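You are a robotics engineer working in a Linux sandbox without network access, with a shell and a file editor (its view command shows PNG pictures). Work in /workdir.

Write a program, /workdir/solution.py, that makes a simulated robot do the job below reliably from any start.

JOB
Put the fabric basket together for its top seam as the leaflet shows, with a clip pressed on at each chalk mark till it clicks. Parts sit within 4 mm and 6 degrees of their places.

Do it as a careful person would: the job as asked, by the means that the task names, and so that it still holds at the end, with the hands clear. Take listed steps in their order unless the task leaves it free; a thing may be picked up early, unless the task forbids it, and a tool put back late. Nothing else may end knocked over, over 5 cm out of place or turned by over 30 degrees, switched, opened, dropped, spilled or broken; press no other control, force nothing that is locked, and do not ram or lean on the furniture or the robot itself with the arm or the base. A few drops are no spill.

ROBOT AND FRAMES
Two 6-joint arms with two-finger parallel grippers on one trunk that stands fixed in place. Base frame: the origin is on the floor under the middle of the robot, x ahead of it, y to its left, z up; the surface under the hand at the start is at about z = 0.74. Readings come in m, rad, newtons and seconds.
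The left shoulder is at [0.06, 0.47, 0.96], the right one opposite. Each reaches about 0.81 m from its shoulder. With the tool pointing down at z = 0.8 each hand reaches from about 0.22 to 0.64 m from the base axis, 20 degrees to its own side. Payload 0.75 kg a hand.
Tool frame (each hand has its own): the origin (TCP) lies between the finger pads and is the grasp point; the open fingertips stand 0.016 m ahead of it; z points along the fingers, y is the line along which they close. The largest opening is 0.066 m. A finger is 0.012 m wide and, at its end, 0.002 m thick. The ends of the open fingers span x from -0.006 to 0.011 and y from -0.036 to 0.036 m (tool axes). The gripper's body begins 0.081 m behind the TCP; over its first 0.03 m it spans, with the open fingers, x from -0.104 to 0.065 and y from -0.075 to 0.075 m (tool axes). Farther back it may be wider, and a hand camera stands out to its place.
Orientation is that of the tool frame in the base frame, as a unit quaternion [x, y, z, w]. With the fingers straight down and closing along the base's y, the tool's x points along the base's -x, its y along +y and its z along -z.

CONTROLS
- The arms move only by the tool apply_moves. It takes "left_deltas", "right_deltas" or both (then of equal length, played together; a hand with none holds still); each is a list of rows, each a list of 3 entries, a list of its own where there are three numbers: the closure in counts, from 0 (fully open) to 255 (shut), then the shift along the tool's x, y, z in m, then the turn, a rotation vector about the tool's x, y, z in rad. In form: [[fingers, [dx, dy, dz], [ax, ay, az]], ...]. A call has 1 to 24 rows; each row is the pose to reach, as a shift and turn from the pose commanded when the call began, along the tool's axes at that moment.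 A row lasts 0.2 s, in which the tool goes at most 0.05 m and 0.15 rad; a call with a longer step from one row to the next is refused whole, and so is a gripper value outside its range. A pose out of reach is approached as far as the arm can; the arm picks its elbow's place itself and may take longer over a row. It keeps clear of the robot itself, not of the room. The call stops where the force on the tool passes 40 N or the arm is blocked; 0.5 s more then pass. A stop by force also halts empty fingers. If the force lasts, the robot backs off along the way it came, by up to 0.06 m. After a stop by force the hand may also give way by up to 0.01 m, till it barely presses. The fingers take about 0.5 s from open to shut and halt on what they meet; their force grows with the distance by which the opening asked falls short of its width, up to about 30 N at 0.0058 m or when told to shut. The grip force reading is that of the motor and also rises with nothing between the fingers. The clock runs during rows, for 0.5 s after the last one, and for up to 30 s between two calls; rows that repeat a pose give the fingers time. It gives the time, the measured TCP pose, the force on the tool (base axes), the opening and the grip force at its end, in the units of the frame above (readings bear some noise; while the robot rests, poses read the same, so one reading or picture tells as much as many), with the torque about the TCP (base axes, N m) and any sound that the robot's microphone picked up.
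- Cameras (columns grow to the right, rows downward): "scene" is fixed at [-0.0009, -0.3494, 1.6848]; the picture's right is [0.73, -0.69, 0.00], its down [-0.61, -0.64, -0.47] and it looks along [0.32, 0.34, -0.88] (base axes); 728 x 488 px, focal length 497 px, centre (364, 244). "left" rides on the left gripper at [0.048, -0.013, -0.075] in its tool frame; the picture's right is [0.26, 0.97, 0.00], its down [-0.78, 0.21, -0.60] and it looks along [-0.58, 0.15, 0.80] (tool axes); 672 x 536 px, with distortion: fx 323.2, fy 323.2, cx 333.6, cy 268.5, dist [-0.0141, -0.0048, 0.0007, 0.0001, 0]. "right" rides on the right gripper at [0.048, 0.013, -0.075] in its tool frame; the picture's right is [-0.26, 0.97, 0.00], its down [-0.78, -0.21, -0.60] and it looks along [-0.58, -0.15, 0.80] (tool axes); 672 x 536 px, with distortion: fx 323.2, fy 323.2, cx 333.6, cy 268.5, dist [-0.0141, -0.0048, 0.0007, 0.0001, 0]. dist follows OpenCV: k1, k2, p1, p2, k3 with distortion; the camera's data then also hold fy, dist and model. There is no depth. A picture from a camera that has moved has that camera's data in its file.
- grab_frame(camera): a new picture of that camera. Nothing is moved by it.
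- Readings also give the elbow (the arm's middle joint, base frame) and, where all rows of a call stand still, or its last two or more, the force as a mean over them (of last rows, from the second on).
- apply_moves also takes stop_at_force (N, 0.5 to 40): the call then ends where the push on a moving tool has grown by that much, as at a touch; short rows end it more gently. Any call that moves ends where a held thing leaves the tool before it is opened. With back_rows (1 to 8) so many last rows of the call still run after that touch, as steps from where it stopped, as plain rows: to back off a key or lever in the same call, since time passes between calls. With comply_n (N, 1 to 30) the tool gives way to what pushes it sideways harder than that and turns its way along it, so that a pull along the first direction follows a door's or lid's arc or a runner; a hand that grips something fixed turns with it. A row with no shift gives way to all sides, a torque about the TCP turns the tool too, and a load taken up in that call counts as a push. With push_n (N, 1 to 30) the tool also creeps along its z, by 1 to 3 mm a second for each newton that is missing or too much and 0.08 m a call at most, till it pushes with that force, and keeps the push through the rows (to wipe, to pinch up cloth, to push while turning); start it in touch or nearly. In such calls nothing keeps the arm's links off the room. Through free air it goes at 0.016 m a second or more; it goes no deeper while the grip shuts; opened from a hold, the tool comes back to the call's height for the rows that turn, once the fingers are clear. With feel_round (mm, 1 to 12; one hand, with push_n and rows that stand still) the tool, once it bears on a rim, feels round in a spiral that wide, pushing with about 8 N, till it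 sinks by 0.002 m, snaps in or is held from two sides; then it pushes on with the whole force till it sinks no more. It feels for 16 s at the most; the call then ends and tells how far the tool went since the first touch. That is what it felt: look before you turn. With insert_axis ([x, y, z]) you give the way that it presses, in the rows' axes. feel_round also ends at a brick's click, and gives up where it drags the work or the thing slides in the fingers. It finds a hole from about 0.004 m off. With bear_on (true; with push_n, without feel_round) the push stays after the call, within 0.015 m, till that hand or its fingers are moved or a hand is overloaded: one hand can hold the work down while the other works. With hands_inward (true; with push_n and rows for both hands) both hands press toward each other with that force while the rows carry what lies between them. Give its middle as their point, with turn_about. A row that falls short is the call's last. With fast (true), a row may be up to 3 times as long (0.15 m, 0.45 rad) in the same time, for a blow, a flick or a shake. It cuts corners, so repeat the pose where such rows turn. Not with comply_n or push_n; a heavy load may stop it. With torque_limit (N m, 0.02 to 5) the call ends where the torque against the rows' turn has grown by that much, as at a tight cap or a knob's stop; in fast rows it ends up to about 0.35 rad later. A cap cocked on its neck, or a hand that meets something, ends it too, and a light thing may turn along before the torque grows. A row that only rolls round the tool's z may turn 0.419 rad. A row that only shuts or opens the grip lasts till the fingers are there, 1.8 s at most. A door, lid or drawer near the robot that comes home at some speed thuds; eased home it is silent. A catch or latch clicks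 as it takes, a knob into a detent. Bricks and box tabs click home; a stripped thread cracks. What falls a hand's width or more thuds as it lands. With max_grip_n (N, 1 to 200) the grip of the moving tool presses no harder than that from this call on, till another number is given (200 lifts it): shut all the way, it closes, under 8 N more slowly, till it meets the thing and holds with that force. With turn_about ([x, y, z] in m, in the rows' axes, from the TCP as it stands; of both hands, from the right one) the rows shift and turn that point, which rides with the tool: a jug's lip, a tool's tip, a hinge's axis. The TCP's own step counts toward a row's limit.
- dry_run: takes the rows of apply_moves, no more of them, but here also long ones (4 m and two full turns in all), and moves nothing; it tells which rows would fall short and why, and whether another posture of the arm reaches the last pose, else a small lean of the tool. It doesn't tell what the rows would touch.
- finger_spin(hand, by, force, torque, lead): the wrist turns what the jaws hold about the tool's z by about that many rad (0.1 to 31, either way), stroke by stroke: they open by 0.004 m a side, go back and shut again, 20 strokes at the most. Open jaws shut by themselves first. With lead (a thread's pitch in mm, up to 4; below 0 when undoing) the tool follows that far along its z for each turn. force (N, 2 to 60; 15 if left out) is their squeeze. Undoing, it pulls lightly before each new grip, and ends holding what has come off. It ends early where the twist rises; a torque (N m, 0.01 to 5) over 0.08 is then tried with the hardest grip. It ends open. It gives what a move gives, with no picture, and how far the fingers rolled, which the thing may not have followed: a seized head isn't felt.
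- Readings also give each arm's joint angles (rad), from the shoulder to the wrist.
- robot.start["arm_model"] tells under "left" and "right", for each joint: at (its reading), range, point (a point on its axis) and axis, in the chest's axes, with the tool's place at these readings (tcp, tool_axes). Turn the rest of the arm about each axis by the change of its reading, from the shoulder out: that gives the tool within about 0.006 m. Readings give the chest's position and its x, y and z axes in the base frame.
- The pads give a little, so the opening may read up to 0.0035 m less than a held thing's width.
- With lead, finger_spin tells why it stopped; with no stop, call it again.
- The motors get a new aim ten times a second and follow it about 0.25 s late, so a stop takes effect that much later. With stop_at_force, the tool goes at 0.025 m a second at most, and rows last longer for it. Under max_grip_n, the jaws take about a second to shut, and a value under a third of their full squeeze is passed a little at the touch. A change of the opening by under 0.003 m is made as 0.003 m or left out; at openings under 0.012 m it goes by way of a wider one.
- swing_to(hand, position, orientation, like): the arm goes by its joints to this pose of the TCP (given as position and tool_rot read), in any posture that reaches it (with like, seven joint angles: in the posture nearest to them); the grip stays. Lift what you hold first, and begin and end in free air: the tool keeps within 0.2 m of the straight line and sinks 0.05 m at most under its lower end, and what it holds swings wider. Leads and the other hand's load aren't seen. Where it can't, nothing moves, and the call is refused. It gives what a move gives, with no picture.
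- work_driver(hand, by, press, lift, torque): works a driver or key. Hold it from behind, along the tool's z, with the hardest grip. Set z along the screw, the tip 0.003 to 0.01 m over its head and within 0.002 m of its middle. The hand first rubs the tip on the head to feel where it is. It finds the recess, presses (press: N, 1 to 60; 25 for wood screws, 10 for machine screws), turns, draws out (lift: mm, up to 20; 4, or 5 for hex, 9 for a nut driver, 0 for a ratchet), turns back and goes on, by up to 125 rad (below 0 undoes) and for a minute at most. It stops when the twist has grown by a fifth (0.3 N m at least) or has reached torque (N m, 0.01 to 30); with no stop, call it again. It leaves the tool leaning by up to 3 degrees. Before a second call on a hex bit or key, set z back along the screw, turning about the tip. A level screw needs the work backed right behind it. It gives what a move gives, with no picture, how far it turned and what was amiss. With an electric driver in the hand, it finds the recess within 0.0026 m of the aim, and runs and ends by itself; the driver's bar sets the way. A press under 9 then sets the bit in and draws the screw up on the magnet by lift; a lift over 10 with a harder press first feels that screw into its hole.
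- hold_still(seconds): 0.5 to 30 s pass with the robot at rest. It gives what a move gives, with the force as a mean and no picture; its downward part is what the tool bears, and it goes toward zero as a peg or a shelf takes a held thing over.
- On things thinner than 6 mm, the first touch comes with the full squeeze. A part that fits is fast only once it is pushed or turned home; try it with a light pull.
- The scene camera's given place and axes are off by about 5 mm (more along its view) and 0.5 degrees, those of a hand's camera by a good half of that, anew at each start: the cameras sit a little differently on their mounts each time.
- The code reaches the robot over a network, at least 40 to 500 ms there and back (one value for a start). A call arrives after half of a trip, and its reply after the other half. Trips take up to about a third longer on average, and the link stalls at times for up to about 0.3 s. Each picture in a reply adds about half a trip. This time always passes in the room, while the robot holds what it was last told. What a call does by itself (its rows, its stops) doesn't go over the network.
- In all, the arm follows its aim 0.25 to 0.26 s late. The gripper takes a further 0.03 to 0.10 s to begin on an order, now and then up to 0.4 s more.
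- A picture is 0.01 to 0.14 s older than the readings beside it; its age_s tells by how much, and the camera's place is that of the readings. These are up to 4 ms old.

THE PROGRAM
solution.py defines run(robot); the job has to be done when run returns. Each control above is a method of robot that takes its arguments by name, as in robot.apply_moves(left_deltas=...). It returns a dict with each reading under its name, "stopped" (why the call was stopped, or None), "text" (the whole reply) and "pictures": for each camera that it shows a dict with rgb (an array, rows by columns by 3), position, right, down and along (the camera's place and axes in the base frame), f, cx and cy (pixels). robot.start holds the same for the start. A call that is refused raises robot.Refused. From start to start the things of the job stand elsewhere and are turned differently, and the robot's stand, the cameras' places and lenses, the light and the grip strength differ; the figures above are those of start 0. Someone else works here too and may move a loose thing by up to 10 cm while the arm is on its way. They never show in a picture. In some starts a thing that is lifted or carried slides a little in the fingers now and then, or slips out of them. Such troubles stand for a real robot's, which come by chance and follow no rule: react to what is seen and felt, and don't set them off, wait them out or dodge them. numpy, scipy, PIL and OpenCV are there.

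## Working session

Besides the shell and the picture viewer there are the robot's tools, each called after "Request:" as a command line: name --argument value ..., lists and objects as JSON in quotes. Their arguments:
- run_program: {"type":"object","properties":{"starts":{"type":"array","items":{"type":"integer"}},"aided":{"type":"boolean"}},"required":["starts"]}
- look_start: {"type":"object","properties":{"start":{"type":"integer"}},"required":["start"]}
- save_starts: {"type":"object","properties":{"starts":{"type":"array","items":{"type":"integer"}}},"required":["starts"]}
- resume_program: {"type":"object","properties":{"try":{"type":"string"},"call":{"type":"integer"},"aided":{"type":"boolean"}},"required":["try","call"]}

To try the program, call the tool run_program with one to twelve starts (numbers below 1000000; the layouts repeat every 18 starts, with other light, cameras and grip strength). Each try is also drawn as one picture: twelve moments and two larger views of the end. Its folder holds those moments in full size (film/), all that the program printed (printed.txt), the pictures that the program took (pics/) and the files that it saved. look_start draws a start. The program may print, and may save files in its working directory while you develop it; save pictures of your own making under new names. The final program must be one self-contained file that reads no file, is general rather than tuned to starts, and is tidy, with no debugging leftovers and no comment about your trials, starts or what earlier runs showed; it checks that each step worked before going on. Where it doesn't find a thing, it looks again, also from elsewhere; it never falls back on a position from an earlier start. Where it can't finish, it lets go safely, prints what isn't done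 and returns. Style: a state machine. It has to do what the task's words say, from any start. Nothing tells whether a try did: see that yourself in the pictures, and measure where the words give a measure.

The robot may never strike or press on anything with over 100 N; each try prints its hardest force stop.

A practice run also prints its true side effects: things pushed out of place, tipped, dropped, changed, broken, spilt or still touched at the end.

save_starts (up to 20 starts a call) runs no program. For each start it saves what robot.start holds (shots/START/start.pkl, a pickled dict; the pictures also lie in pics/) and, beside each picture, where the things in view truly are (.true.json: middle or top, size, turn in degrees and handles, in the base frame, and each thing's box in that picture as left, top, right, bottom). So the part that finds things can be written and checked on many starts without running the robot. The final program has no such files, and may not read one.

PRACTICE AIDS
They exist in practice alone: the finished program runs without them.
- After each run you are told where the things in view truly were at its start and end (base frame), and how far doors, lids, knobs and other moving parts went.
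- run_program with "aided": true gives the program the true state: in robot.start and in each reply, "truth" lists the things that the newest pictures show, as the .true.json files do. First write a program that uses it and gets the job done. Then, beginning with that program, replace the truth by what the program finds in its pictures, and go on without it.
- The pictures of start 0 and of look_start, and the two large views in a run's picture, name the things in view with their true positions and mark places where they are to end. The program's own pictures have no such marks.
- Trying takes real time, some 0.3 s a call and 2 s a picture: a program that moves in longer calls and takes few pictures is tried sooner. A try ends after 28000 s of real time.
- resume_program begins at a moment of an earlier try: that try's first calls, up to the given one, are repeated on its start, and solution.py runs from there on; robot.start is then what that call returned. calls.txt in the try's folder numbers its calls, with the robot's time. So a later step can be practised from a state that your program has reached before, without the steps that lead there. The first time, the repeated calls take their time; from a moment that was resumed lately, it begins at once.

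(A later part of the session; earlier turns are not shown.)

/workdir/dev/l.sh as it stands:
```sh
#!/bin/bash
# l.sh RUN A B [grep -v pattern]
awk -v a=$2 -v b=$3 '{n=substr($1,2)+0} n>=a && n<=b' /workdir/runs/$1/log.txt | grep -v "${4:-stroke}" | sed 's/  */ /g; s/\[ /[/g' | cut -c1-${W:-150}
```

Request:
run_program --starts '[1008,1085,1104,2003,2020,2038,2056,2076,2084,2102,2121,2139]' --aided true

```text
start 1008: the program ran to its end; ended at 1261 s after 619 calls; force stops 2, the hardest at 47 N; side effects: none; picture: runs/044_start1008/film.png
truly, at the start (base frame, m): basket shell middle [0.435, 0.065, 0.79], turned -92.0 degrees; striped lining middle [0.47, 0.367, 0.796], turned -99.0 degrees; base pad middle [0.322, 0.39, 0.765], turned -99.0 degrees; long stiffener middle [0.523, -0.148, 0.794], turned -90.0 degrees; short stiffener middle [0.522, -0.3, 0.777], turned -90.0 degrees; basket handle middle [0.419, -0.138, 0.8], turned -90.0 degrees; long stiffener middle [0.473, -0.148, 0.794], turned -90.0 degrees; short stiffener middle [0.472, -0.3, 0.777], turned -90.0 degrees; basket handle middle [0.419, -0.282, 0.8], turned -90.0 degrees; binding clip middle [0.325, 0.012, 0.749], turned -173.0 degrees; binding clip middle [0.335, -0.157, 0.764], turned 87.0 degrees; binding clip middle [0.359, -0.24, 0.769], turned -90.0 degrees; binding clip middle [0.367, -0.354, 0.764], turned 47.0 degrees; binding clip middle [0.245, -0.09, 0.756], turned -21.0 degrees; binding clip middle [0.25, -0.223, 0.756], turned 94.0 degrees; binding clip middle [0.279, -0.244, 0.764], turned -5.0 degrees
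truly, at the end (base frame, m): basket shell middle [0.454, -0.472, 0.79], turned 180.0 degrees; striped lining middle [0.453, -0.472, 0.792], turned 180.0 degrees; base pad middle [0.453, -0.472, 0.765], turned -180.0 degrees; long stiffener middle [0.453, -0.537, 0.79], turned 180.0 degrees; short stiffener middle [0.363, -0.472, 0.773], turned -90.0 degrees; basket handle middle [0.365, -0.471, 0.854], turned -90.0 degrees; long stiffener middle [0.455, -0.407, 0.79], turned 0.0 degrees; short stiffener middle [0.544, -0.472, 0.773], turned -90.0 degrees; basket handle middle [0.542, -0.472, 0.854], turned -90.0 degrees; binding clip middle [0.517, -0.407, 0.838], turned 180.0 degrees; binding clip middle [0.433, -0.407, 0.838], turned 0.0 degrees; binding clip middle [0.474, -0.537, 0.838], turned 180.0 degrees; binding clip middle [0.475, -0.407, 0.838], turned 180.0 degrees; binding clip middle [0.391, -0.407, 0.838], turned 179.0 degrees; binding clip middle [0.516, -0.537, 0.838], turned 179.0 degrees; binding clip middle [0.432, -0.537, 0.838], turned 180.0 degrees
Setback in put_basket: stopped in row 11 (right hand): the force on the tool passed its limit at 47 N (the readings are from after the stop); the commanded pose is now the measured one
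Setback in put_basket: stopped in row 9 (right hand): the force on the tool passed its limit at 47 N (the readings are from after the stop); the commanded pose is now the measured one

start 1085: the program ran to its end; ended at 1337 s after 650 calls; force stops 0; side effects: none; picture: runs/044_start1085/film.png
truly, at the start (base frame, m): basket shell middle [0.488, 0.072, 0.79], turned -96.0 degrees; striped lining middle [0.579, 0.353, 0.796], turned -70.0 degrees; base pad middle [0.415, 0.352, 0.765], turned -89.0 degrees; long stiffener middle [0.623, -0.148, 0.794], turned -90.0 degrees; short stiffener middle [0.622, -0.3, 0.777], turned -90.0 degrees; basket handle middle [0.519, -0.138, 0.8], turned -90.0 degrees; long stiffener middle [0.573, -0.148, 0.794], turned -90.0 degrees; short stiffener middle [0.572, -0.3, 0.777], turned -90.0 degrees; basket handle middle [0.519, -0.282, 0.8], turned -90.0 degrees; binding clip middle [0.419, -0.041, 0.749], turned -8.0 degrees; binding clip middle [0.415, -0.158, 0.764], turned 161.0 degrees; binding clip middle [0.459, -0.24, 0.769], turned -90.0 degrees; binding clip middle [0.4, -0.346, 0.764], turned 162.0 degrees; binding clip middle [0.344, -0.044, 0.756], turned -108.0 degrees; binding clip middle [0.339, -0.182, 0.756], turned 92.0 degrees; binding clip middle [0.38, -0.206, 0.764], turned -1.0 degrees
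truly, at the end (base frame, m): basket shell middle [0.44, -0.467, 0.79], turned -180.0 degrees; striped lining middle [0.44, -0.466, 0.792], turned -180.0 degrees; base pad middle [0.439, -0.466, 0.765], turned -180.0 degrees; long stiffener middle [0.44, -0.532, 0.79], turned 0.0 degrees; short stiffener middle [0.35, -0.467, 0.773], turned -90.0 degrees; basket handle middle [0.349, -0.466, 0.854], turned 90.0 degrees; long stiffener middle [0.44, -0.402, 0.79], turned 0.0 degrees; basket handle middle [0.531, -0.466, 0.854], turned -90.0 degrees; binding clip middle [0.461, -0.402, 0.838], turned 0.0 degrees; binding clip middle [0.419, -0.402, 0.838], turned 0.0 degrees; binding clip middle [0.461, -0.532, 0.838], turned 0.0 degrees; binding clip middle [0.377, -0.532, 0.838], turned 180.0 degrees; binding clip middle [0.503, -0.402, 0.838], turned 0.0 degrees; binding clip middle [0.377, -0.402, 0.838], turned 0.0 degrees; binding clip middle [0.503, -0.532, 0.838], turned 0.0 degrees; binding clip middle [0.419, -0.532, 0.838], turned 180.0 degrees
Setback in press_clip: the clip has not clicked
Setback in press_clip: the clip has not clicked

start 1104: the program ran to its end; ended at 1370 s after 710 calls; force stops 0; side effects: none; picture: runs/044_start1104/film.png
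truly, at the start (base frame, m): basket shell middle [0.507, 0.08, 0.79], turned -90.0 degrees; striped lining middle [0.583, 0.353, 0.796], turned -88.0 degrees; base pad middle [0.415, 0.32, 0.765], turned -88.0 degrees; long stiffener middle [0.623, -0.148, 0.794], turned -90.0 degrees; short stiffener middle [0.622, -0.3, 0.777], turned -90.0 degrees; basket handle middle [0.519, -0.138, 0.8], turned -90.0 degrees; long stiffener middle [0.573, -0.148, 0.794], turned -90.0 degrees; short stiffener middle [0.572, -0.3, 0.777], turned -90.0 degrees; basket handle middle [0.519, -0.282, 0.8], turned -90.0 degrees; binding clip middle [0.51, -0.043, 0.756], turned -77.0 degrees; binding clip middle [0.48, -0.132, 0.764], turned -98.0 degrees; binding clip middle [0.459, -0.24, 0.769], turned -90.0 degrees; binding clip middle [0.436, -0.31, 0.764], turned 20.0 degrees; binding clip middle [0.43, -0.019, 0.748], turned 3.0 degrees; binding clip middle [0.343, -0.172, 0.749], turned -60.0 degrees; binding clip middle [0.366, -0.219, 0.764], turned 135.0 degrees
truly, at the end (base frame, m): basket shell middle [0.436, -0.469, 0.79], turned 180.0 degrees; striped lining middle [0.436, -0.468, 0.792], turned 180.0 degrees; base pad middle [0.435, -0.468, 0.765], turned 0.0 degrees; long stiffener middle [0.435, -0.534, 0.79], turned 0.0 degrees; short stiffener middle [0.346, -0.468, 0.773], turned -90.0 degrees; basket handle middle [0.345, -0.467, 0.854], turned 90.0 degrees; long stiffener middle [0.436, -0.404, 0.79], turned 0.0 degrees; basket handle middle [0.527, -0.468, 0.854], turned -90.0 degrees; binding clip middle [0.415, -0.404, 0.838], turned -180.0 degrees; binding clip middle [0.373, -0.403, 0.838], turned 0.0 degrees; binding clip middle [0.457, -0.534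, 0.838], turned 180.0 degrees; binding clip middle [0.373, -0.534, 0.838], turned 179.0 degrees; binding clip middle [0.457, -0.404, 0.838], turned 0.0 degrees; binding clip middle [0.499, -0.404, 0.838], turned 180.0 degrees; binding clip middle [0.499, -0.534, 0.838], turned 0.0 degrees; binding clip middle [0.415, -0.534, 0.838], turned 0.0 degrees
Setback in take_clip: there is no clip at this spot
Setback in take_clip: there is no clip at this spot

start 2003: the program ran to its end; ended at 1227 s after 606 calls; force stops 0; side effects: none; picture: runs/044_start2003/film.png
truly, at the start (base frame, m): basket shell middle [0.488, 0.072, 0.79], turned -96.0 degrees; striped lining middle [0.579, 0.353, 0.796], turned -70.0 degrees; base pad middle [0.415, 0.352, 0.765], turned -89.0 degrees; long stiffener middle [0.623, -0.148, 0.794], turned -90.0 degrees; short stiffener middle [0.622, -0.3, 0.777], turned -90.0 degrees; basket handle middle [0.519, -0.138, 0.8], turned -90.0 degrees; long stiffener middle [0.573, -0.148, 0.794], turned -90.0 degrees; short stiffener middle [0.572, -0.3, 0.777], turned -90.0 degrees; basket handle middle [0.519, -0.282, 0.8], turned -90.0 degrees; binding clip middle [0.42, -0.041, 0.749], turned -8.0 degrees; binding clip middle [0.415, -0.158, 0.764], turned 161.0 degrees; binding clip middle [0.459, -0.24, 0.769], turned -90.0 degrees; binding clip middle [0.4, -0.346, 0.764], turned 162.0 degrees; binding clip middle [0.344, -0.044, 0.756], turned -108.0 degrees; binding clip middle [0.339, -0.182, 0.756], turned 92.0 degrees; binding clip middle [0.38, -0.206, 0.764], turned -1.0 degrees
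truly, at the end (base frame, m): basket shell middle [0.438, -0.468, 0.79], turned -179.0 degrees; striped lining middle [0.438, -0.468, 0.792], turned -179.0 degrees; base pad middle [0.436, -0.468, 0.765], turned -179.0 degrees; long stiffener middle [0.438, -0.533, 0.79], turned 1.0 degrees; short stiffener middle [0.348, -0.47, 0.773], turned -89.0 degrees; basket handle middle [0.347, -0.469, 0.854], turned 91.0 degrees; long stiffener middle [0.438, -0.404, 0.79], turned 1.0 degrees; basket handle middle [0.528, -0.466, 0.854], turned -90.0 degrees; binding clip middle [0.458, -0.403, 0.838], turned 1.0 degrees; binding clip middle [0.416, -0.404, 0.838], turned 0.0 degrees; binding clip middle [0.46, -0.533, 0.838], turned -180.0 degrees; binding clip middle [0.376, -0.534, 0.838], turned 1.0 degrees; binding clip middle [0.5, -0.402, 0.838], turned -179.0 degrees; binding clip middle [0.374, -0.404, 0.838], turned 1.0 degrees; binding clip middle [0.502, -0.533, 0.838], turned -179.0 degrees; binding clip middle [0.418, -0.534, 0.838], turned -180.0 degrees
Setback in check_insert: the lining sat too high

start 2020: the program ran to its end; ended at 1194 s after 552 calls; force stops 0; side effects: none; picture: runs/044_start2020/film.png
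truly, at the start (base frame, m): basket shell middle [0.496, 0.075, 0.79], turned -76.0 degrees; striped lining middle [0.571, 0.364, 0.796], turned -93.0 degrees; base pad middle [0.422, 0.372, 0.765], turned -93.0 degrees; long stiffener middle [0.623, -0.148, 0.794], turned -90.0 degrees; short stiffener middle [0.622, -0.3, 0.777], turned -90.0 degrees; basket handle middle [0.519, -0.138, 0.8], turned -90.0 degrees; long stiffener middle [0.573, -0.148, 0.794], turned -90.0 degrees; short stiffener middle [0.572, -0.3, 0.777], turned -90.0 degrees; basket handle middle [0.519, -0.282, 0.8], turned -90.0 degrees; binding clip middle [0.46, -0.078, 0.764], turned -126.0 degrees; binding clip middle [0.459, -0.18, 0.769], turned -90.0 degrees; binding clip middle [0.459, -0.24, 0.769], turned -90.0 degrees; binding clip middle [0.439, -0.27, 0.764], turned -6.0 degrees; binding clip middle [0.333, -0.074, 0.756], turned -166.0 degrees; binding clip middle [0.419, -0.15, 0.764], turned 92.0 degrees; binding clip middle [0.376, -0.198, 0.764], turned -93.0 degrees
truly, at the end (base frame, m): basket shell middle [0.441, -0.468, 0.79], turned 179.0 degrees; striped lining middle [0.441, -0.468, 0.792], turned 179.0 degrees; base pad middle [0.44, -0.468, 0.765], turned -1.0 degrees; long stiffener middle [0.441, -0.533, 0.79], turned -1.0 degrees; short stiffener middle [0.351, -0.467, 0.773], turned 89.0 degrees; basket handle middle [0.351, -0.467, 0.854], turned 89.0 degrees; long stiffener middle [0.442, -0.403, 0.79], turned -1.0 degrees; basket handle middle [0.532, -0.469, 0.854], turned -91.0 degrees; binding clip middle [0.463, -0.404, 0.838], turned 179.0 degrees; binding clip middle [0.379, -0.402, 0.838], turned 179.0 degrees; binding clip middle [0.461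, -0.534, 0.838], turned 179.0 degrees; binding clip middle [0.377, -0.532, 0.838], turned 179.0 degrees; binding clip middle [0.505, -0.404, 0.838], turned 179.0 degrees; binding clip middle [0.421, -0.403, 0.838], turned 179.0 degrees; binding clip middle [0.503, -0.535, 0.838], turned 179.0 degrees; binding clip middle [0.419, -0.533, 0.838], turned 178.0 degrees

start 2038: the program ran to its end; ended at 1042 s after 552 calls; force stops 0; side effects: none; picture: runs/044_start2038/film.png
truly, at the start (base frame, m): basket shell middle [0.496, 0.075, 0.79], turned -76.0 degrees; striped lining middle [0.571, 0.364, 0.796], turned -93.0 degrees; base pad middle [0.422, 0.372, 0.765], turned -93.0 degrees; long stiffener middle [0.623, -0.148, 0.794], turned -90.0 degrees; short stiffener middle [0.622, -0.3, 0.777], turned -90.0 degrees; basket handle middle [0.519, -0.138, 0.8], turned -90.0 degrees; long stiffener middle [0.573, -0.148, 0.794], turned -90.0 degrees; short stiffener middle [0.572, -0.3, 0.777], turned -90.0 degrees; basket handle middle [0.519, -0.282, 0.8], turned -90.0 degrees; binding clip middle [0.46, -0.078, 0.764], turned -126.0 degrees; binding clip middle [0.459, -0.18, 0.769], turned -90.0 degrees; binding clip middle [0.459, -0.24, 0.769], turned -90.0 degrees; binding clip middle [0.439, -0.27, 0.764], turned -6.0 degrees; binding clip middle [0.333, -0.074, 0.756], turned -166.0 degrees; binding clip middle [0.419, -0.15, 0.764], turned 92.0 degrees; binding clip middle [0.376, -0.198, 0.764], turned -93.0 degrees
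truly, at the end (base frame, m): basket shell middle [0.458, -0.469, 0.79], turned 179.0 degrees; striped lining middle [0.458, -0.469, 0.792], turned 179.0 degrees; base pad middle [0.457, -0.47, 0.765], turned -1.0 degrees; long stiffener middle [0.457, -0.534, 0.79], turned -1.0 degrees; short stiffener middle [0.367, -0.468, 0.773], turned 89.0 degrees; basket handle middle [0.368, -0.467, 0.854], turned 89.0 degrees; long stiffener middle [0.46, -0.404, 0.79], turned -1.0 degrees; basket handle middle [0.547, -0.47, 0.854], turned -92.0 degrees; binding clip middle [0.48, -0.404, 0.838], turned 179.0 degrees; binding clip middle [0.519, -0.535, 0.838], turned -1.0 degrees; binding clip middle [0.477, -0.534, 0.838], turned 179.0 degrees; binding clip middle [0.393, -0.533, 0.838], turned 179.0 degrees; binding clip middle [0.522, -0.405, 0.838], turned 178.0 degrees; binding clip middle [0.438, -0.403, 0.838], turned -1.0 degrees; binding clip middle [0.396, -0.403, 0.838], turned -1.0 degrees; binding clip middle [0.435, -0.534, 0.838], turned 179.0 degrees

start 2056: the program ran to its end; ended at 1030 s after 540 calls; force stops 0; side effects: none; picture: runs/044_start2056/film.png
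truly, at the start (base frame, m): basket shell middle [0.496, 0.076, 0.79], turned -76.0 degrees; striped lining middle [0.571, 0.364, 0.796], turned -93.0 degrees; base pad middle [0.421, 0.373, 0.765], turned -93.0 degrees; long stiffener middle [0.623, -0.148, 0.794], turned -90.0 degrees; short stiffener middle [0.622, -0.3, 0.777], turned -90.0 degrees; basket handle middle [0.519, -0.138, 0.8], turned -90.0 degrees; long stiffener middle [0.573, -0.148, 0.794], turned -90.0 degrees; short stiffener middle [0.572, -0.3, 0.777], turned -90.0 degrees; basket handle middle [0.519, -0.282, 0.8], turned -90.0 degrees; binding clip middle [0.46, -0.078, 0.764], turned -126.0 degrees; binding clip middle [0.459, -0.18, 0.769], turned -90.0 degrees; binding clip middle [0.459, -0.24, 0.769], turned -90.0 degrees; binding clip middle [0.439, -0.27, 0.764], turned -6.0 degrees; binding clip middle [0.333, -0.074, 0.756], turned -166.0 degrees; binding clip middle [0.419, -0.15, 0.764], turned 92.0 degrees; binding clip middle [0.376, -0.198, 0.764], turned -93.0 degrees
truly, at the end (base frame, m): basket shell middle [0.458, -0.468, 0.79], turned -179.0 degrees; striped lining middle [0.458, -0.467, 0.792], turned -179.0 degrees; base pad middle [0.457, -0.469, 0.765], turned 1.0 degrees; long stiffener middle [0.458, -0.533, 0.79], turned 1.0 degrees; short stiffener middle [0.368, -0.469, 0.773], turned 91.0 degrees; basket handle middle [0.367, -0.468, 0.854], turned 90.0 degrees; long stiffener middle [0.458, -0.402, 0.79], turned 1.0 degrees; basket handle middle [0.549, -0.465, 0.854], turned -89.0 degrees; binding clip middle [0.478, -0.402, 0.838], turned -179.0 degrees; binding clip middle [0.522, -0.532, 0.838], turned -180.0 degrees; binding clip middle [0.48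, -0.533, 0.838], turned -180.0 degrees; binding clip middle [0.396, -0.534, 0.838], turned -180.0 degrees; binding clip middle [0.52, -0.402, 0.838], turned -179.0 degrees; binding clip middle [0.436, -0.403, 0.838], turned -180.0 degrees; binding clip middle [0.394, -0.403, 0.838], turned -179.0 degrees; binding clip middle [0.438, -0.533, 0.838], turned 0.0 degrees

start 2076: the program ran to its end; ended at 1387 s after 681 calls; force stops 0; side effects: none; picture: runs/044_start2076/film.png
truly, at the start (base frame, m): basket shell middle [0.507, 0.08, 0.79], turned -90.0 degrees; striped lining middle [0.583, 0.353, 0.796], turned -88.0 degrees; base pad middle [0.415, 0.32, 0.765], turned -88.0 degrees; long stiffener middle [0.623, -0.148, 0.794], turned -90.0 degrees; short stiffener middle [0.622, -0.3, 0.777], turned -90.0 degrees; basket handle middle [0.519, -0.138, 0.8], turned -90.0 degrees; long stiffener middle [0.573, -0.148, 0.794], turned -90.0 degrees; short stiffener middle [0.572, -0.3, 0.777], turned -90.0 degrees; basket handle middle [0.519, -0.282, 0.8], turned -90.0 degrees; binding clip middle [0.51, -0.043, 0.756], turned -77.0 degrees; binding clip middle [0.48, -0.132, 0.764], turned -98.0 degrees; binding clip middle [0.459, -0.24, 0.769], turned -90.0 degrees; binding clip middle [0.436, -0.31, 0.764], turned 20.0 degrees; binding clip middle [0.43, -0.019, 0.748], turned 3.0 degrees; binding clip middle [0.343, -0.172, 0.749], turned -60.0 degrees; binding clip middle [0.366, -0.219, 0.764], turned 135.0 degrees
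truly, at the end (base frame, m): basket shell middle [0.439, -0.47, 0.79], turned 180.0 degrees; striped lining middle [0.439, -0.47, 0.792], turned 180.0 degrees; base pad middle [0.438, -0.469, 0.765], turned -180.0 degrees; long stiffener middle [0.439, -0.535, 0.79], turned 0.0 degrees; basket handle middle [0.348, -0.469, 0.854], turned 90.0 degrees; long stiffener middle [0.44, -0.405, 0.79], turned 0.0 degrees; basket handle middle [0.53, -0.469, 0.854], turned -90.0 degrees; binding clip middle [0.46, -0.405, 0.838], turned 0.0 degrees; binding clip middle [0.376, -0.405, 0.838], turned 0.0 degrees; binding clip middle [0.46, -0.535, 0.838], turned -180.0 degrees; binding clip middle [0.376, -0.535, 0.838], turned 180.0 degrees; binding clip middle [0.418, -0.405, 0.838], turned 0.0 degrees; binding clip middle [0.502, -0.535, 0.838], turned -1.0 degrees; binding clip middle [0.502, -0.405, 0.838], turned 180.0 degrees; binding clip middle [0.418, -0.535, 0.838], turned 0.0 degrees; basket parts board middle [0.509, 0.351, 0.744], turned -88.0 degrees

start 2084: the program ran to its end; ended at 1315 s after 649 calls; force stops 0; side effects: none; picture: runs/044_start2084/film.png
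truly, at the start (base frame, m): basket shell middle [0.482, 0.047, 0.79], turned -90.0 degrees; striped lining middle [0.521, 0.313, 0.796], turned -92.0 degrees; base pad middle [0.371, 0.319, 0.765], turned -92.0 degrees; long stiffener middle [0.573, -0.198, 0.794], turned -90.0 degrees; short stiffener middle [0.572, -0.35, 0.777], turned -90.0 degrees; basket handle middle [0.469, -0.188, 0.8], turned -90.0 degrees; long stiffener middle [0.523, -0.198, 0.794], turned -90.0 degrees; short stiffener middle [0.522, -0.35, 0.777], turned -90.0 degrees; basket handle middle [0.469, -0.332, 0.8], turned -90.0 degrees; binding clip middle [0.392, -0.165, 0.764], turned 85.0 degrees; binding clip middle [0.409, -0.23, 0.769], turned -90.0 degrees; binding clip middle [0.409, -0.29, 0.769], turned -90.0 degrees; binding clip middle [0.492, -0.349, 0.764], turned 76.0 degrees; binding clip middle [0.349, -0.17, 0.769], turned -90.0 degrees; binding clip middle [0.325, -0.227, 0.764], turned 145.0 degrees; binding clip middle [0.292, -0.304, 0.749], turned 81.0 degrees
truly, at the end (base frame, m): basket shell middle [0.456, -0.519, 0.79], turned -1.0 degrees; striped lining middle [0.456, -0.519, 0.792], turned -1.0 degrees; base pad middle [0.456, -0.518, 0.765], turned -1.0 degrees; long stiffener middle [0.455, -0.584, 0.79], turned 179.0 degrees; short stiffener middle [0.366, -0.517, 0.773], turned -91.0 degrees; basket handle middle [0.365, -0.518, 0.854], turned -91.0 degrees; long stiffener middle [0.457, -0.454, 0.79], turned -1.0 degrees; short stiffener middle [0.546, -0.52, 0.773], turned -91.0 degrees; basket handle middle [0.545, -0.519, 0.854], turned -91.0 degrees; binding clip middle [0.478, -0.454, 0.838], turned -2.0 degrees; binding clip middle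 [0.394, -0.453, 0.838], turned 179.0 degrees; binding clip middle [0.476, -0.584, 0.838], turned 179.0 degrees; binding clip middle [0.392, -0.583, 0.838], turned 178.0 degrees; binding clip middle [0.52, -0.455, 0.838], turned -1.0 degrees; binding clip middle [0.436, -0.453, 0.838], turned -2.0 degrees; binding clip middle [0.518, -0.585, 0.838], turned 179.0 degrees
Setback in put_insert: the shell is not where it was
Setback in lower_sheet: it does not go in

start 2102: the program ran to its end; ended at 1170 s after 634 calls; force stops 1, the hardest at 48 N; side effects: none; picture: runs/044_start2102/film.png
truly, at the start (base frame, m): basket shell middle [0.482, 0.047, 0.79], turned -90.0 degrees; striped lining middle [0.521, 0.313, 0.796], turned -92.0 degrees; base pad middle [0.371, 0.319, 0.765], turned -92.0 degrees; long stiffener middle [0.573, -0.198, 0.794], turned -90.0 degrees; short stiffener middle [0.572, -0.35, 0.777], turned -90.0 degrees; basket handle middle [0.469, -0.188, 0.8], turned -90.0 degrees; long stiffener middle [0.523, -0.198, 0.794], turned -90.0 degrees; short stiffener middle [0.522, -0.35, 0.777], turned -90.0 degrees; basket handle middle [0.469, -0.332, 0.8], turned -90.0 degrees; binding clip middle [0.392, -0.165, 0.764], turned 85.0 degrees; binding clip middle [0.409, -0.23, 0.769], turned -90.0 degrees; binding clip middle [0.409, -0.29, 0.769], turned -90.0 degrees; binding clip middle [0.492, -0.349, 0.764], turned 76.0 degrees; binding clip middle [0.349, -0.17, 0.769], turned -90.0 degrees; binding clip middle [0.325, -0.227, 0.764], turned 145.0 degrees; binding clip middle [0.292, -0.304, 0.749], turned 81.0 degrees
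truly, at the end (base frame, m): basket shell middle [0.458, -0.528, 0.79], turned -180.0 degrees; striped lining middle [0.459, -0.528, 0.792], turned -180.0 degrees; base pad middle [0.458, -0.527, 0.765], turned 0.0 degrees; long stiffener middle [0.459, -0.593, 0.79], turned -180.0 degrees; short stiffener middle [0.369, -0.528, 0.773], turned -90.0 degrees; basket handle middle [0.367, -0.527, 0.854], turned -90.0 degrees; long stiffener middle [0.458, -0.463, 0.79], turned 0.0 degrees; basket handle middle [0.549, -0.527, 0.854], turned -90.0 degrees; binding clip middle [0.479, -0.463, 0.838], turned -180.0 degrees; binding clip middle [0.395, -0.463, 0.838], turned 180.0 degrees; binding clip middle [0.479, -0.593, 0.838], turned 0.0 degrees; binding clip middle [0.395, -0.593, 0.838], turned 0.0 degrees; binding clip middle [0.521, -0.463, 0.838], turned -180.0 degrees; binding clip middle [0.437, -0.463, 0.838], turned -180.0 degrees; binding clip middle [0.521, -0.593, 0.838], turned 180.0 degrees; binding clip middle [0.437, -0.593, 0.838], turned -180.0 degrees
Setback in put_basket: stopped in row 11 (right hand): the force on the tool passed its limit at 48 N (the readings are from after the stop); the commanded pose is now the measured one
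Setback in press_clip: the clip does not come over its mark

start 2121: the program ran to its end; ended at 1274 s after 639 calls; force stops 0; side effects: none; picture: runs/044_start2121/film.png
truly, at the start (base frame, m): basket shell middle [0.437, 0.062, 0.79], turned -99.0 degrees; striped lining middle [0.485, 0.391, 0.796], turned -91.0 degrees; base pad middle [0.317, 0.342, 0.765], turned 108.0 degrees; long stiffener middle [0.523, -0.148, 0.794], turned -90.0 degrees; short stiffener middle [0.522, -0.3, 0.777], turned -90.0 degrees; basket handle middle [0.419, -0.138, 0.8], turned -90.0 degrees; long stiffener middle [0.473, -0.148, 0.794], turned -90.0 degrees; short stiffener middle [0.472, -0.3, 0.777], turned -90.0 degrees; basket handle middle [0.419, -0.282, 0.8], turned -90.0 degrees; binding clip middle [0.347, -0.031, 0.756], turned 130.0 degrees; binding clip middle [0.342, -0.139, 0.764], turned 77.0 degrees; binding clip middle [0.359, -0.24, 0.769], turned -90.0 degrees; binding clip middle [0.392, -0.294, 0.764], turned -153.0 degrees; binding clip middle [0.238, -0.062, 0.756], turned 3.0 degrees; binding clip middle [0.236, -0.134, 0.756], turned 114.0 degrees; binding clip middle [0.283, -0.183, 0.764], turned -125.0 degrees
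truly, at the end (base frame, m): basket shell middle [0.451, -0.466, 0.79], turned 178.0 degrees; striped lining middle [0.452, -0.466, 0.792], turned -2.0 degrees; base pad middle [0.452, -0.465, 0.765], turned 178.0 degrees; long stiffener middle [0.449, -0.531, 0.79], turned 178.0 degrees; short stiffener middle [0.361, -0.461, 0.773], turned -92.0 degrees; basket handle middle [0.363, -0.461, 0.854], turned -92.0 degrees; long stiffener middle [0.455, -0.401, 0.79], turned -3.0 degrees; basket handle middle [0.542, -0.469, 0.854], turned -92.0 degrees; binding clip middle [0.475, -0.402, 0.838], turned -3.0 degrees; binding clip middle [0.391, -0.398, 0.838], turned -2.0 degrees; binding clip middle [0.47, -0.532, 0.838], turned 177.0 degrees; binding clip middle [0.386, -0.528, 0.838], turned 178.0 degrees; binding clip middle [0.517, -0.403, 0.838], turned -3.0 degrees; binding clip middle [0.433, -0.4, 0.838], turned -2.0 degrees; binding clip middle [0.512, -0.533, 0.838], turned 178.0 degrees; binding clip middle [0.428, -0.53, 0.838], turned 178.0 degrees

start 2139: the program ran to its end; ended at 1257 s after 648 calls; force stops 0; side effects: none; picture: runs/044_start2139/film.png
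truly, at the start (base frame, m): basket shell middle [0.437, 0.062, 0.79], turned -99.0 degrees; striped lining middle [0.485, 0.391, 0.796], turned -91.0 degrees; base pad middle [0.317, 0.343, 0.765], turned 108.0 degrees; long stiffener middle [0.523, -0.148, 0.794], turned -90.0 degrees; short stiffener middle [0.522, -0.3, 0.777], turned -90.0 degrees; basket handle middle [0.419, -0.138, 0.8], turned -90.0 degrees; long stiffener middle [0.473, -0.148, 0.794], turned -90.0 degrees; short stiffener middle [0.472, -0.3, 0.777], turned -90.0 degrees; basket handle middle [0.419, -0.282, 0.8], turned -90.0 degrees; binding clip middle [0.347, -0.031, 0.756], turned 130.0 degrees; binding clip middle [0.342, -0.139, 0.764], turned 77.0 degrees; binding clip middle [0.359, -0.24, 0.769], turned -90.0 degrees; binding clip middle [0.392, -0.294, 0.764], turned -153.0 degrees; binding clip middle [0.238, -0.062, 0.756], turned 3.0 degrees; binding clip middle [0.236, -0.134, 0.756], turned 114.0 degrees; binding clip middle [0.283, -0.183, 0.764], turned -125.0 degrees
truly, at the end (base frame, m): basket shell middle [0.454, -0.469, 0.79], turned 179.0 degrees; striped lining middle [0.453, -0.468, 0.792], turned -1.0 degrees; base pad middle [0.453, -0.469, 0.765], turned 179.0 degrees; long stiffener middle [0.452, -0.534, 0.79], turned 179.0 degrees; short stiffener middle [0.363, -0.466, 0.773], turned -92.0 degrees; basket handle middle [0.363, -0.467, 0.854], turned -92.0 degrees; long stiffener middle [0.455, -0.404, 0.79], turned -1.0 degrees; basket handle middle [0.545, -0.47, 0.854], turned -91.0 degrees; binding clip middle [0.518, -0.405, 0.838], turned -1.0 degrees; binding clip middle [0.392, -0.402, 0.838], turned 179.0 degrees; binding clip middle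 [0.473, -0.534, 0.838], turned 178.0 degrees; binding clip middle [0.389, -0.532, 0.838], turned 178.0 degrees; binding clip middle [0.476, -0.404, 0.838], turned -1.0 degrees; binding clip middle [0.434, -0.403, 0.838], turned -1.0 degrees; binding clip middle [0.515, -0.535, 0.838], turned 178.0 degrees; binding clip middle [0.431, -0.533, 0.838], turned 179.0 degrees
Setback in lower_sheet: it does not go in
Setback in take_clip: the grip has missed
```

```bash
cd /workdir; for r in 044_start1008 044_start2102; do n=$(grep -m1 "STATE take_basket" runs/$r/log.txt | sed 's/\].*//; s/\[//'); W=170 dev/l.sh $r $n $((n+26)) XXX | grep -v "mount\|learn"; echo; done
```

```text
[93] spots [[251.0, -227.0], [279.0, -247.0], [275.0, -371.0], [338.0, -158.0], [368.0, -358.0], [361.0, -254.0], [246.0, -94.0], [327.0, 0.0]]
[93] STATE choose_bench t=202
[93] bench [450. -480.67 740. ] yaw 0.0 lean [0. 0.] []
[93] STATE take_basket t=202
[95] locate shell 0 0.88 277 [434.84 57.88 739.49] yaw 85.7 lean [-0.07 0.04]
[98] before 0.97 199 [0.95 -0.11 -0.38] rot [0.09 0.09 0.19]
[99] stroke [-0.91 -1.13 -1.71] [13.29 -0.66 -3.4 ]
[100] stroke [-0.3 -0.24 -0.18] [0.81 6.1 0.97]
[101] grasp [-90.5 0. 90. ] rot [120.95 -120.95 12.71] [0.3 -0.85 -2.84] rot [0.36 -0.36 0.11] 0.0083
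[102] STATE put_basket t=227
[105] in hand 0.79 42 [-3.03 2.8 8.09] rot [-1.17 0.75 0.04]
[106] ## stopped in row 11 (right hand): the force on the tool passed its limit at 47 N (the readings are from after the stop); the commanded pose is now the measured one
[106] SETBACK in put_basket: stopped in row 11 (right hand): the force on the tool passed its limit at 47 N (the readings are from after the stop); the commanded pose is 
[106] STATE recover t=239
[108] STATE put_basket t=241
[110] in hand 0.84 46 [-0.02 -1.22 -0.07] rot [-1.34 0.44 -0.12]
[111] ## stopped in row 9 (right hand): the force on the tool passed its limit at 47 N (the readings are from after the stop); the commanded pose is now the measured one 
[111] SETBACK in put_basket: stopped in row 9 (right hand): the force on the tool passed its limit at 47 N (the readings are from after the stop); the commanded pose is n
[111] STATE recover t=247
[112] STATE put_basket t=248
[114] in hand 0.95 52 [0.4 -0.24 -1.71] rot [0.44 0.4 -0.05]

[117] STATE choose_bench t=242
[117] bench [450. -524.56 740. ] yaw 0.0 lean [0. 0.] []
[117] STATE take_basket t=242
[120] locate shell 0 0.97 294 [476.67 47.91 738.05] yaw 88.9 lean [0.03 0.04]
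[123] before 0.88 175 [2.48 -0.52 1.51] rot [-0.1 0.2 0.18]
[124] stroke [-1.72 -3.94 -2.18] [14.16 2.91 -1.58]
[125] stroke [-0.21 0.28 -0.19] [0.11 -4.71 -2.98]
[126] grasp [-90.5 0. 90. ] rot [120.95 -120.95 12.71] [2.22 -1.15 -3.86] rot [0.55 0.27 0.23] 0.0082
[127] STATE put_basket t=266
[130] in hand 0.81 39 [-3.11 2.79 8.78] rot [-2.02 0.68 -0.03]
[131] ## stopped in row 11 (right hand): the force on the tool passed its limit at 48 N (the readings are from after the stop); the commanded pose is now the measured one
[131] SETBACK in put_basket: stopped in row 11 (right hand): the force on the tool passed its limit at 48 N (the readings are from after the stop); the commanded pose is 
[131] STATE recover t=277
[133] STATE put_basket t=279
[135] in hand 0.79 34 [0.18 -2.15 1.28] rot [-1.24 0.33 -0.08]
[141] locate shell 0 0.86 265 [454.01 -529.61 738.99] yaw -0.4 lean [0.19 0.28]
[143] locate shell 0 0.84 267 [455.44 -526.95 740.41] yaw -0.3 lean [0.07 -0.05]
```

```bash
cd /workdir && python3 dev/mont.py -c 2 -s 0.7 runs/044_start1008/d0105_held.jpg runs/044_start1008/d0110_held.jpg runs/044_start2102/d0130_held.jpg runs/044_start2102/d0135_held.jpg; for r in runs/04[234]_start*; do grep -A1 "STATE put_basket" $r/log.txt | grep "in hand" | head -1 | sed "s|^|${r#runs/} |; s/  */ /g"; done
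```

```text
042_start100 [101] in hand 0.42 15 [-0.22 0.03 1.58] rot [-0.1 0.01 -0.11]
042_start101 [106] in hand 0.56 24 [-0.57 -5.69 0.58] rot [-1.69 0.33 -0.4 ]
042_start103 [113] in hand 0.41 16 [0.69 0.9 1.12] rot [ 0.82 -0.08 -0.19]
042_start105 [107] in hand 0.50 18 [-0.01 0.76 1.49] rot [ 0.77 -0.03 -0.22]
042_start107 [134] in hand 0.51 34 [ 0.13 -3.49 0. ] rot [-1.93 -0.2 0.1 ]
042_start111 [112] in hand 0.50 40 [-0.25 -2.76 0.56] rot [-1.97 -0.18 -0.03]
042_start92 [110] in hand 0.95 75 [ 2.77 -1.21 -0.22] rot [-0.03 -1.57 -0.32]
042_start93 [108] in hand 0.98 53 [ 2.57 1.76 -0.45] rot [ 1.53 -1.49 -0.3 ]
042_start96 [132] in hand 0.99 90 [ 2.3 -1.94 -1.55] rot [-1.49 -1.37 -0.22]
042_start97 [111] in hand 0.84 36 [ 3.51 -1.43 5.09] rot [ 1.75 -0.99 0.25]
042_start98 [110] in hand 0.81 44 [ 3.43 -2.89 5.69] rot [ 1.66 -1.04 0.15]
042_start99 [112] in hand 0.55 23 [0.19 1.29 1.37] rot [ 0.43 -0.02 -0.08]
043_start1027 [114] in hand 0.80 36 [ 3.62 -2.14 8.3 ] rot [ 2.17 -0.75 -0.05]
043_start1046 [115] in hand 1.00 57 [ 2.5 -1.09 0.51] rot [ 0.43 -1.52 -0.17]
043_start1066 [112] in hand 0.96 80 [ 2.05 -0.76 -1.86] rot [-0.88 -1.59 -0.3 ]
043_start1085 [128] in hand 0.99 81 [-2.86 0.94 -1.78] rot [ 0.9 1.64 -0.28]
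043_start1104 [133] in hand 0.97 94 [ 1.83 -0.1 -1.84] rot [-0.09 -1.16 -0.22]
043_start1128 [125] in hand 0.72 29 [2.18 6.03 2.01] rot [ 3.7 -1. -0.04]
043_start1148 [140] in hand 1.00 46 [ 2.27 -0.1 -0.25] rot [ 1.37 -1.22 -0.18]
043_start1167 [141] in hand 0.62 32 [0.74 1.65 1.41] rot [ 0.77 0.01 -0.14]
043_start1186 [135] in hand 0.83 44 [ 3.39 -1.86 4.13] rot [ 1.29 -1.2 0.17]
043_start1205 [129] in hand 0.99 66 [ 3.21 -1.75 -1.27] rot [-1.1 -1.96 -0.29]
043_start1209 [121] in hand 1.00 46 [3.12 0.42 0.68] rot [ 1.47 -1.26 -0.15]
044_start1008 [105] in hand 0.79 42 [-3.03 2.8 8.09] rot [-1.17 0.75 0.04]
044_start1085 [131] in hand 0.97 89 [ 2.11 -0.73 -1.72] rot [-0.95 -1.55 -0.36]
044_start1104 [128] in hand 0.97 93 [ 1.41 0.45 -2.28] rot [-0.07 -1.13 -0.16]
044_start2003 [140] in hand 1.00 75 [-1.75 1.22 -1.48] rot [ 1.18 1.32 -0.33]
044_start2020 [112] in hand 0.99 81 [ 2.24 0.71 -2.89] rot [ 0.09 -1.7 -0.55]
044_start2038 [114] in hand 0.62 48 [ 0.04 -4.05 0.56] rot [-2.77 -0.41 -0.22]
044_start2056 [110] in hand 1.00 62 [ 2.15 -0.69 -1.58] rot [-0.22 -1.6 -0.36]
044_start2076 [130] in hand 0.90 83 [ 1.74 -0.84 -1.03] rot [ 1.2 -1.16 -0.09]
044_start2084 [139] in hand 1.00 38 [ 2.12 -0.5 0.63] rot [ 0.21 -1.28 -0.06]
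044_start2102 [130] in hand 0.81 39 [-3.11 2.79 8.78] rot [-2.02 0.68 -0.03]
044_start2121 [130] in hand 0.57 31 [ 0.6 -2.71 -1.76] rot [-1.57 0.19 -0.16]
044_start2139 [104] in hand 0.53 21 [0.85 1.53 1.85] rot [ 0.64 0.03 -0.1 ]
```

View /workdir/v/a.png

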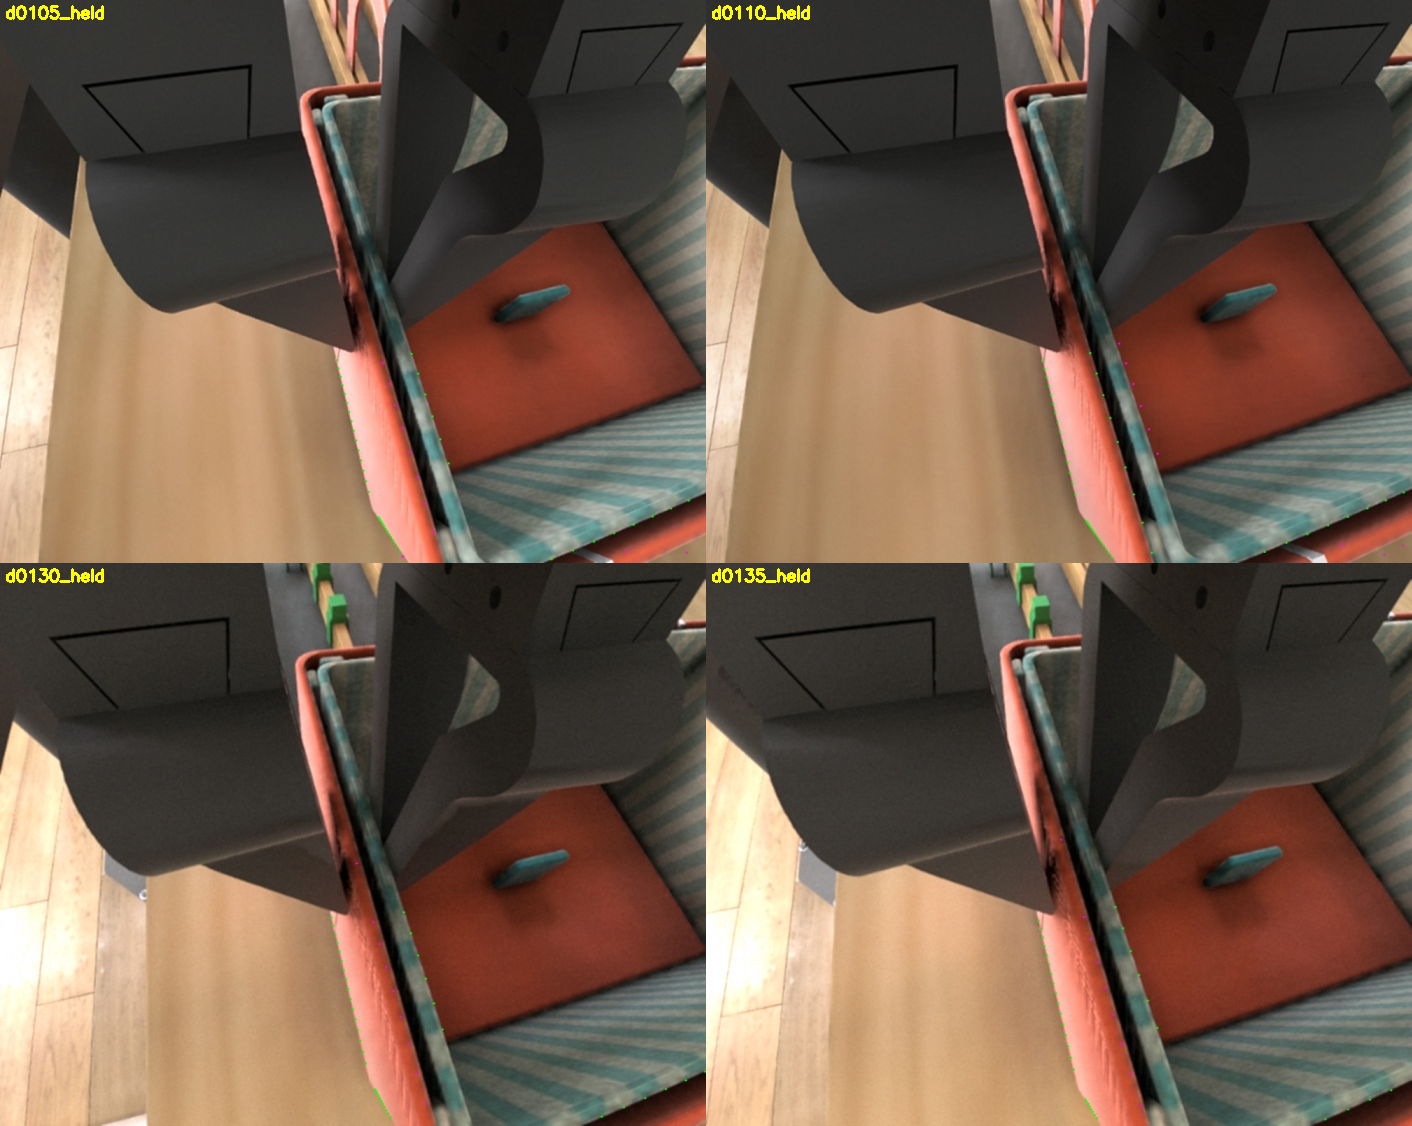

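```bash
cd /workdir && grep -H SETBACK runs/044_start{1085,1104,2003,2084,2102,2139}/log.txt | cut -c1-130; n=$(grep -m1 SETBACK runs/044_start1085/log.txt | sed 's/\].*//; s/\[//'); W=170 dev/l.sh 044_start1085 $((n-20)) $((n+50)) "stroke\|match\|TRUE" | head -70
```

```text
runs/044_start1085/log.txt:[606] SETBACK in press_clip: the clip has not clicked
runs/044_start1085/log.txt:[619] SETBACK in press_clip: the clip has not clicked
runs/044_start1104/log.txt:[492] SETBACK in take_clip: there is no clip at this spot
runs/044_start1104/log.txt:[568] SETBACK in take_clip: there is no clip at this spot
runs/044_start2003/log.txt:[55] SETBACK in check_insert: the lining sat too high
runs/044_start2084/log.txt:[35] SETBACK in put_insert: the shell is not where it was
runs/044_start2084/log.txt:[170] SETBACK in lower_sheet: it does not go in
runs/044_start2102/log.txt:[131] SETBACK in put_basket: stopped in row 11 (right hand): the force on the tool passed its limit at 
runs/044_start2102/log.txt:[536] SETBACK in press_clip: the clip does not come over its mark
runs/044_start2139/log.txt:[295] SETBACK in lower_sheet: it does not go in
runs/044_start2139/log.txt:[589] SETBACK in take_clip: the grip has missed
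[587] clip upright [338.89 -37.2 740. ] yaw 81.0 lean [0. 0.] 0.87 [-3.02 -0.2 0. ]
[587] grip [-1.59 0. 41.7 ] rot [-179.83 0. 7.85] 5 5
[592] pinpoint 0.65 [-1.19 -2.61 -5.76]
[592] before [337.69 -39.22 736.64] yaw 81.0 lean [0. 0.] 0.82
[595] grasp [-1.59 0. 41.7 ] rot [-179.83 0. 7.85] [0.9 0.65 0.18] rot [0.17 0.05 0.02] 0.0109
[596] STATE press_clip t=1239
[598] in hand 0.84 44 [-0.07 0.36 0.03] rot [-0.18 -0.01 0.06] tilt 0 true 1 [-2. -8. 4.]
[598] basket 0.74 87 [-0.57 0.46 0.24] rot [-0.15 -0.11 -0.14]
[598] marks 0.0
[598] miss [0.53 0.67 39.27] rot [-0.2 -0.59 0. ]
[600] in hand 0.82 46 [-0.13 0.11 0.02] rot [-0.08 -0.01 0.04] tilt 0 true 1 [-3. -8. 3.]
[600] basket 0.83 75 [0.27 -0.21 0.1 ] rot [0. -0.12 0.07]
[600] marks 0.0
[600] miss [-0.15 -0.88 22.83] rot [0.34 -0.02 0.26]
[601] sink [-0.17 1.2 -0.14] [-6.53 0.17 5.4 ] [0.5 -0.1 2. ]
[602] down [-1.01 0.72 0.53] [0.3 1.1 2.1]
[603] press 14 [-2.38 0.69 -3.72] [-1.2 -0.2 13.7] 
[604] press 21 [-2.4 0.69 -3.94] [1.4 0.6 20.2] 
[605] press 27 [-2.39 0.59 -4.14] [-0.8 -0.7 23.2] 
[606] SETBACK in press_clip: the clip has not clicked
[606] STATE recover t=1258
[608] STATE press_clip t=1261
[610] in hand 0.84 49 [-0.02 0.3 0.02] rot [-0.24 -0.01 0.07] tilt 0 true 1 [-3. -8. 4.]
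[610] basket 0.83 92 [-0.15 0.21 -0.09] rot [-0.36 -0.08 -0.2 ]
[610] marks -0.12499999999998623
[610] miss [0.3 0.8 40.98] rot [-0.69 -0.1 0.37]
[613] in hand 0.82 46 [-0.14 0.12 0.02] rot [-0.13 -0.01 0.05] tilt 1 true 1 [-3. -8. 4.]
[613] basket 0.68 63 [0.3 -0.05 0.05] rot [-0.32 -0.07 0.03]
[613] marks -0.12499999999998623
[613] miss [-0.6 0.01 22.66] rot [0.29 0.14 0.19]
[614] sink [0.16 1.32 1.05] [2.26 1.64 2.44] [0. 1.5 3. ]
[615] down [-0.47 0.34 0.52] [0.4 0.9 2.4]
[616] press 14 [-0.8 0.02 -2.09] [4.1 0.2 15.3] 
[617] press 21 [-1.39 -0.22 -3.57] [-1.5 0.1 19.7] 
[618] press 27 [-1.8 -0.3 -3.69] [1.9 0.8 24.1] 
[619] SETBACK in press_clip: the clip has not clicked
[619] STATE recover t=1278
[620] STATE press_clip t=1279
[620] STATE rest_clip t=1279
[620] rest [401.6 -12.71 740.64] yaw -120.0 lean [0. 0.] 5
[623] down [-0.77 0.04 -0.56] [0.6 -0.7 1.5]
[625] STATE take_clip t=1291
[630] clip upright [399.34 -11.97 740. ] yaw 58.5 lean [0. 0.] 0.83 [1.24 -1.26 0. ]
[630] grip [1.59 0. 41.7 ] rot [-0. 175. -0.] 5 5
[634] pinpoint 0.82 [0.24 -0.28 -0.53]
[634] before [399.34 -12.47 740. ] yaw 58.5 lean [0. 0.] 0.88
[636] grasp [1.59 0. 41.7 ] rot [-0. 175. -0.] [-1.07 -0.68 -1.99] rot [0.2 -0.06 -0.11] 0.0109
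[637] STATE press_clip t=1314
[639] in hand 0.86 58 [-0.33 0.14 -0.02] rot [0.23 -0. 0.03] tilt 1 true 1 [-1. -9. 0.]
[639] basket 0.85 94 [-0.15 0.07 0.32] rot [-0.31 -0.02 0.06]
[639] marks 0.0
[639] miss [-0.48 -2.25 40.06] rot [-0.15 0.38 -0.13]
[641] in hand 0.86 66 [-0.35 0.14 -0.02] rot [0.29 -0. 0.04] tilt 0 true 1 [-1. -8. -1.]
[641] basket 0.62 53 [0.72 0.28 0.93] rot [-0.3 -0.11 -0.09]
[641] marks -0.12499999999998623
[641] miss [-0.31 -0.48 22.79] rot [-0.14 0.02 -0.03]
[642] sink [-0.18 -0.1 0.14] [-1.1 0.21 0.42] [0.3 -0.5 2.9]
[643] down [0.03 -0.06 1.36] [-0.1 -0.7 6.2]
[644] ## None snap
[644] press 14 [0.22 -0.09 -0.13] [0.5 -0.5 19.1] snap
[647] STATE finish t=1332
```

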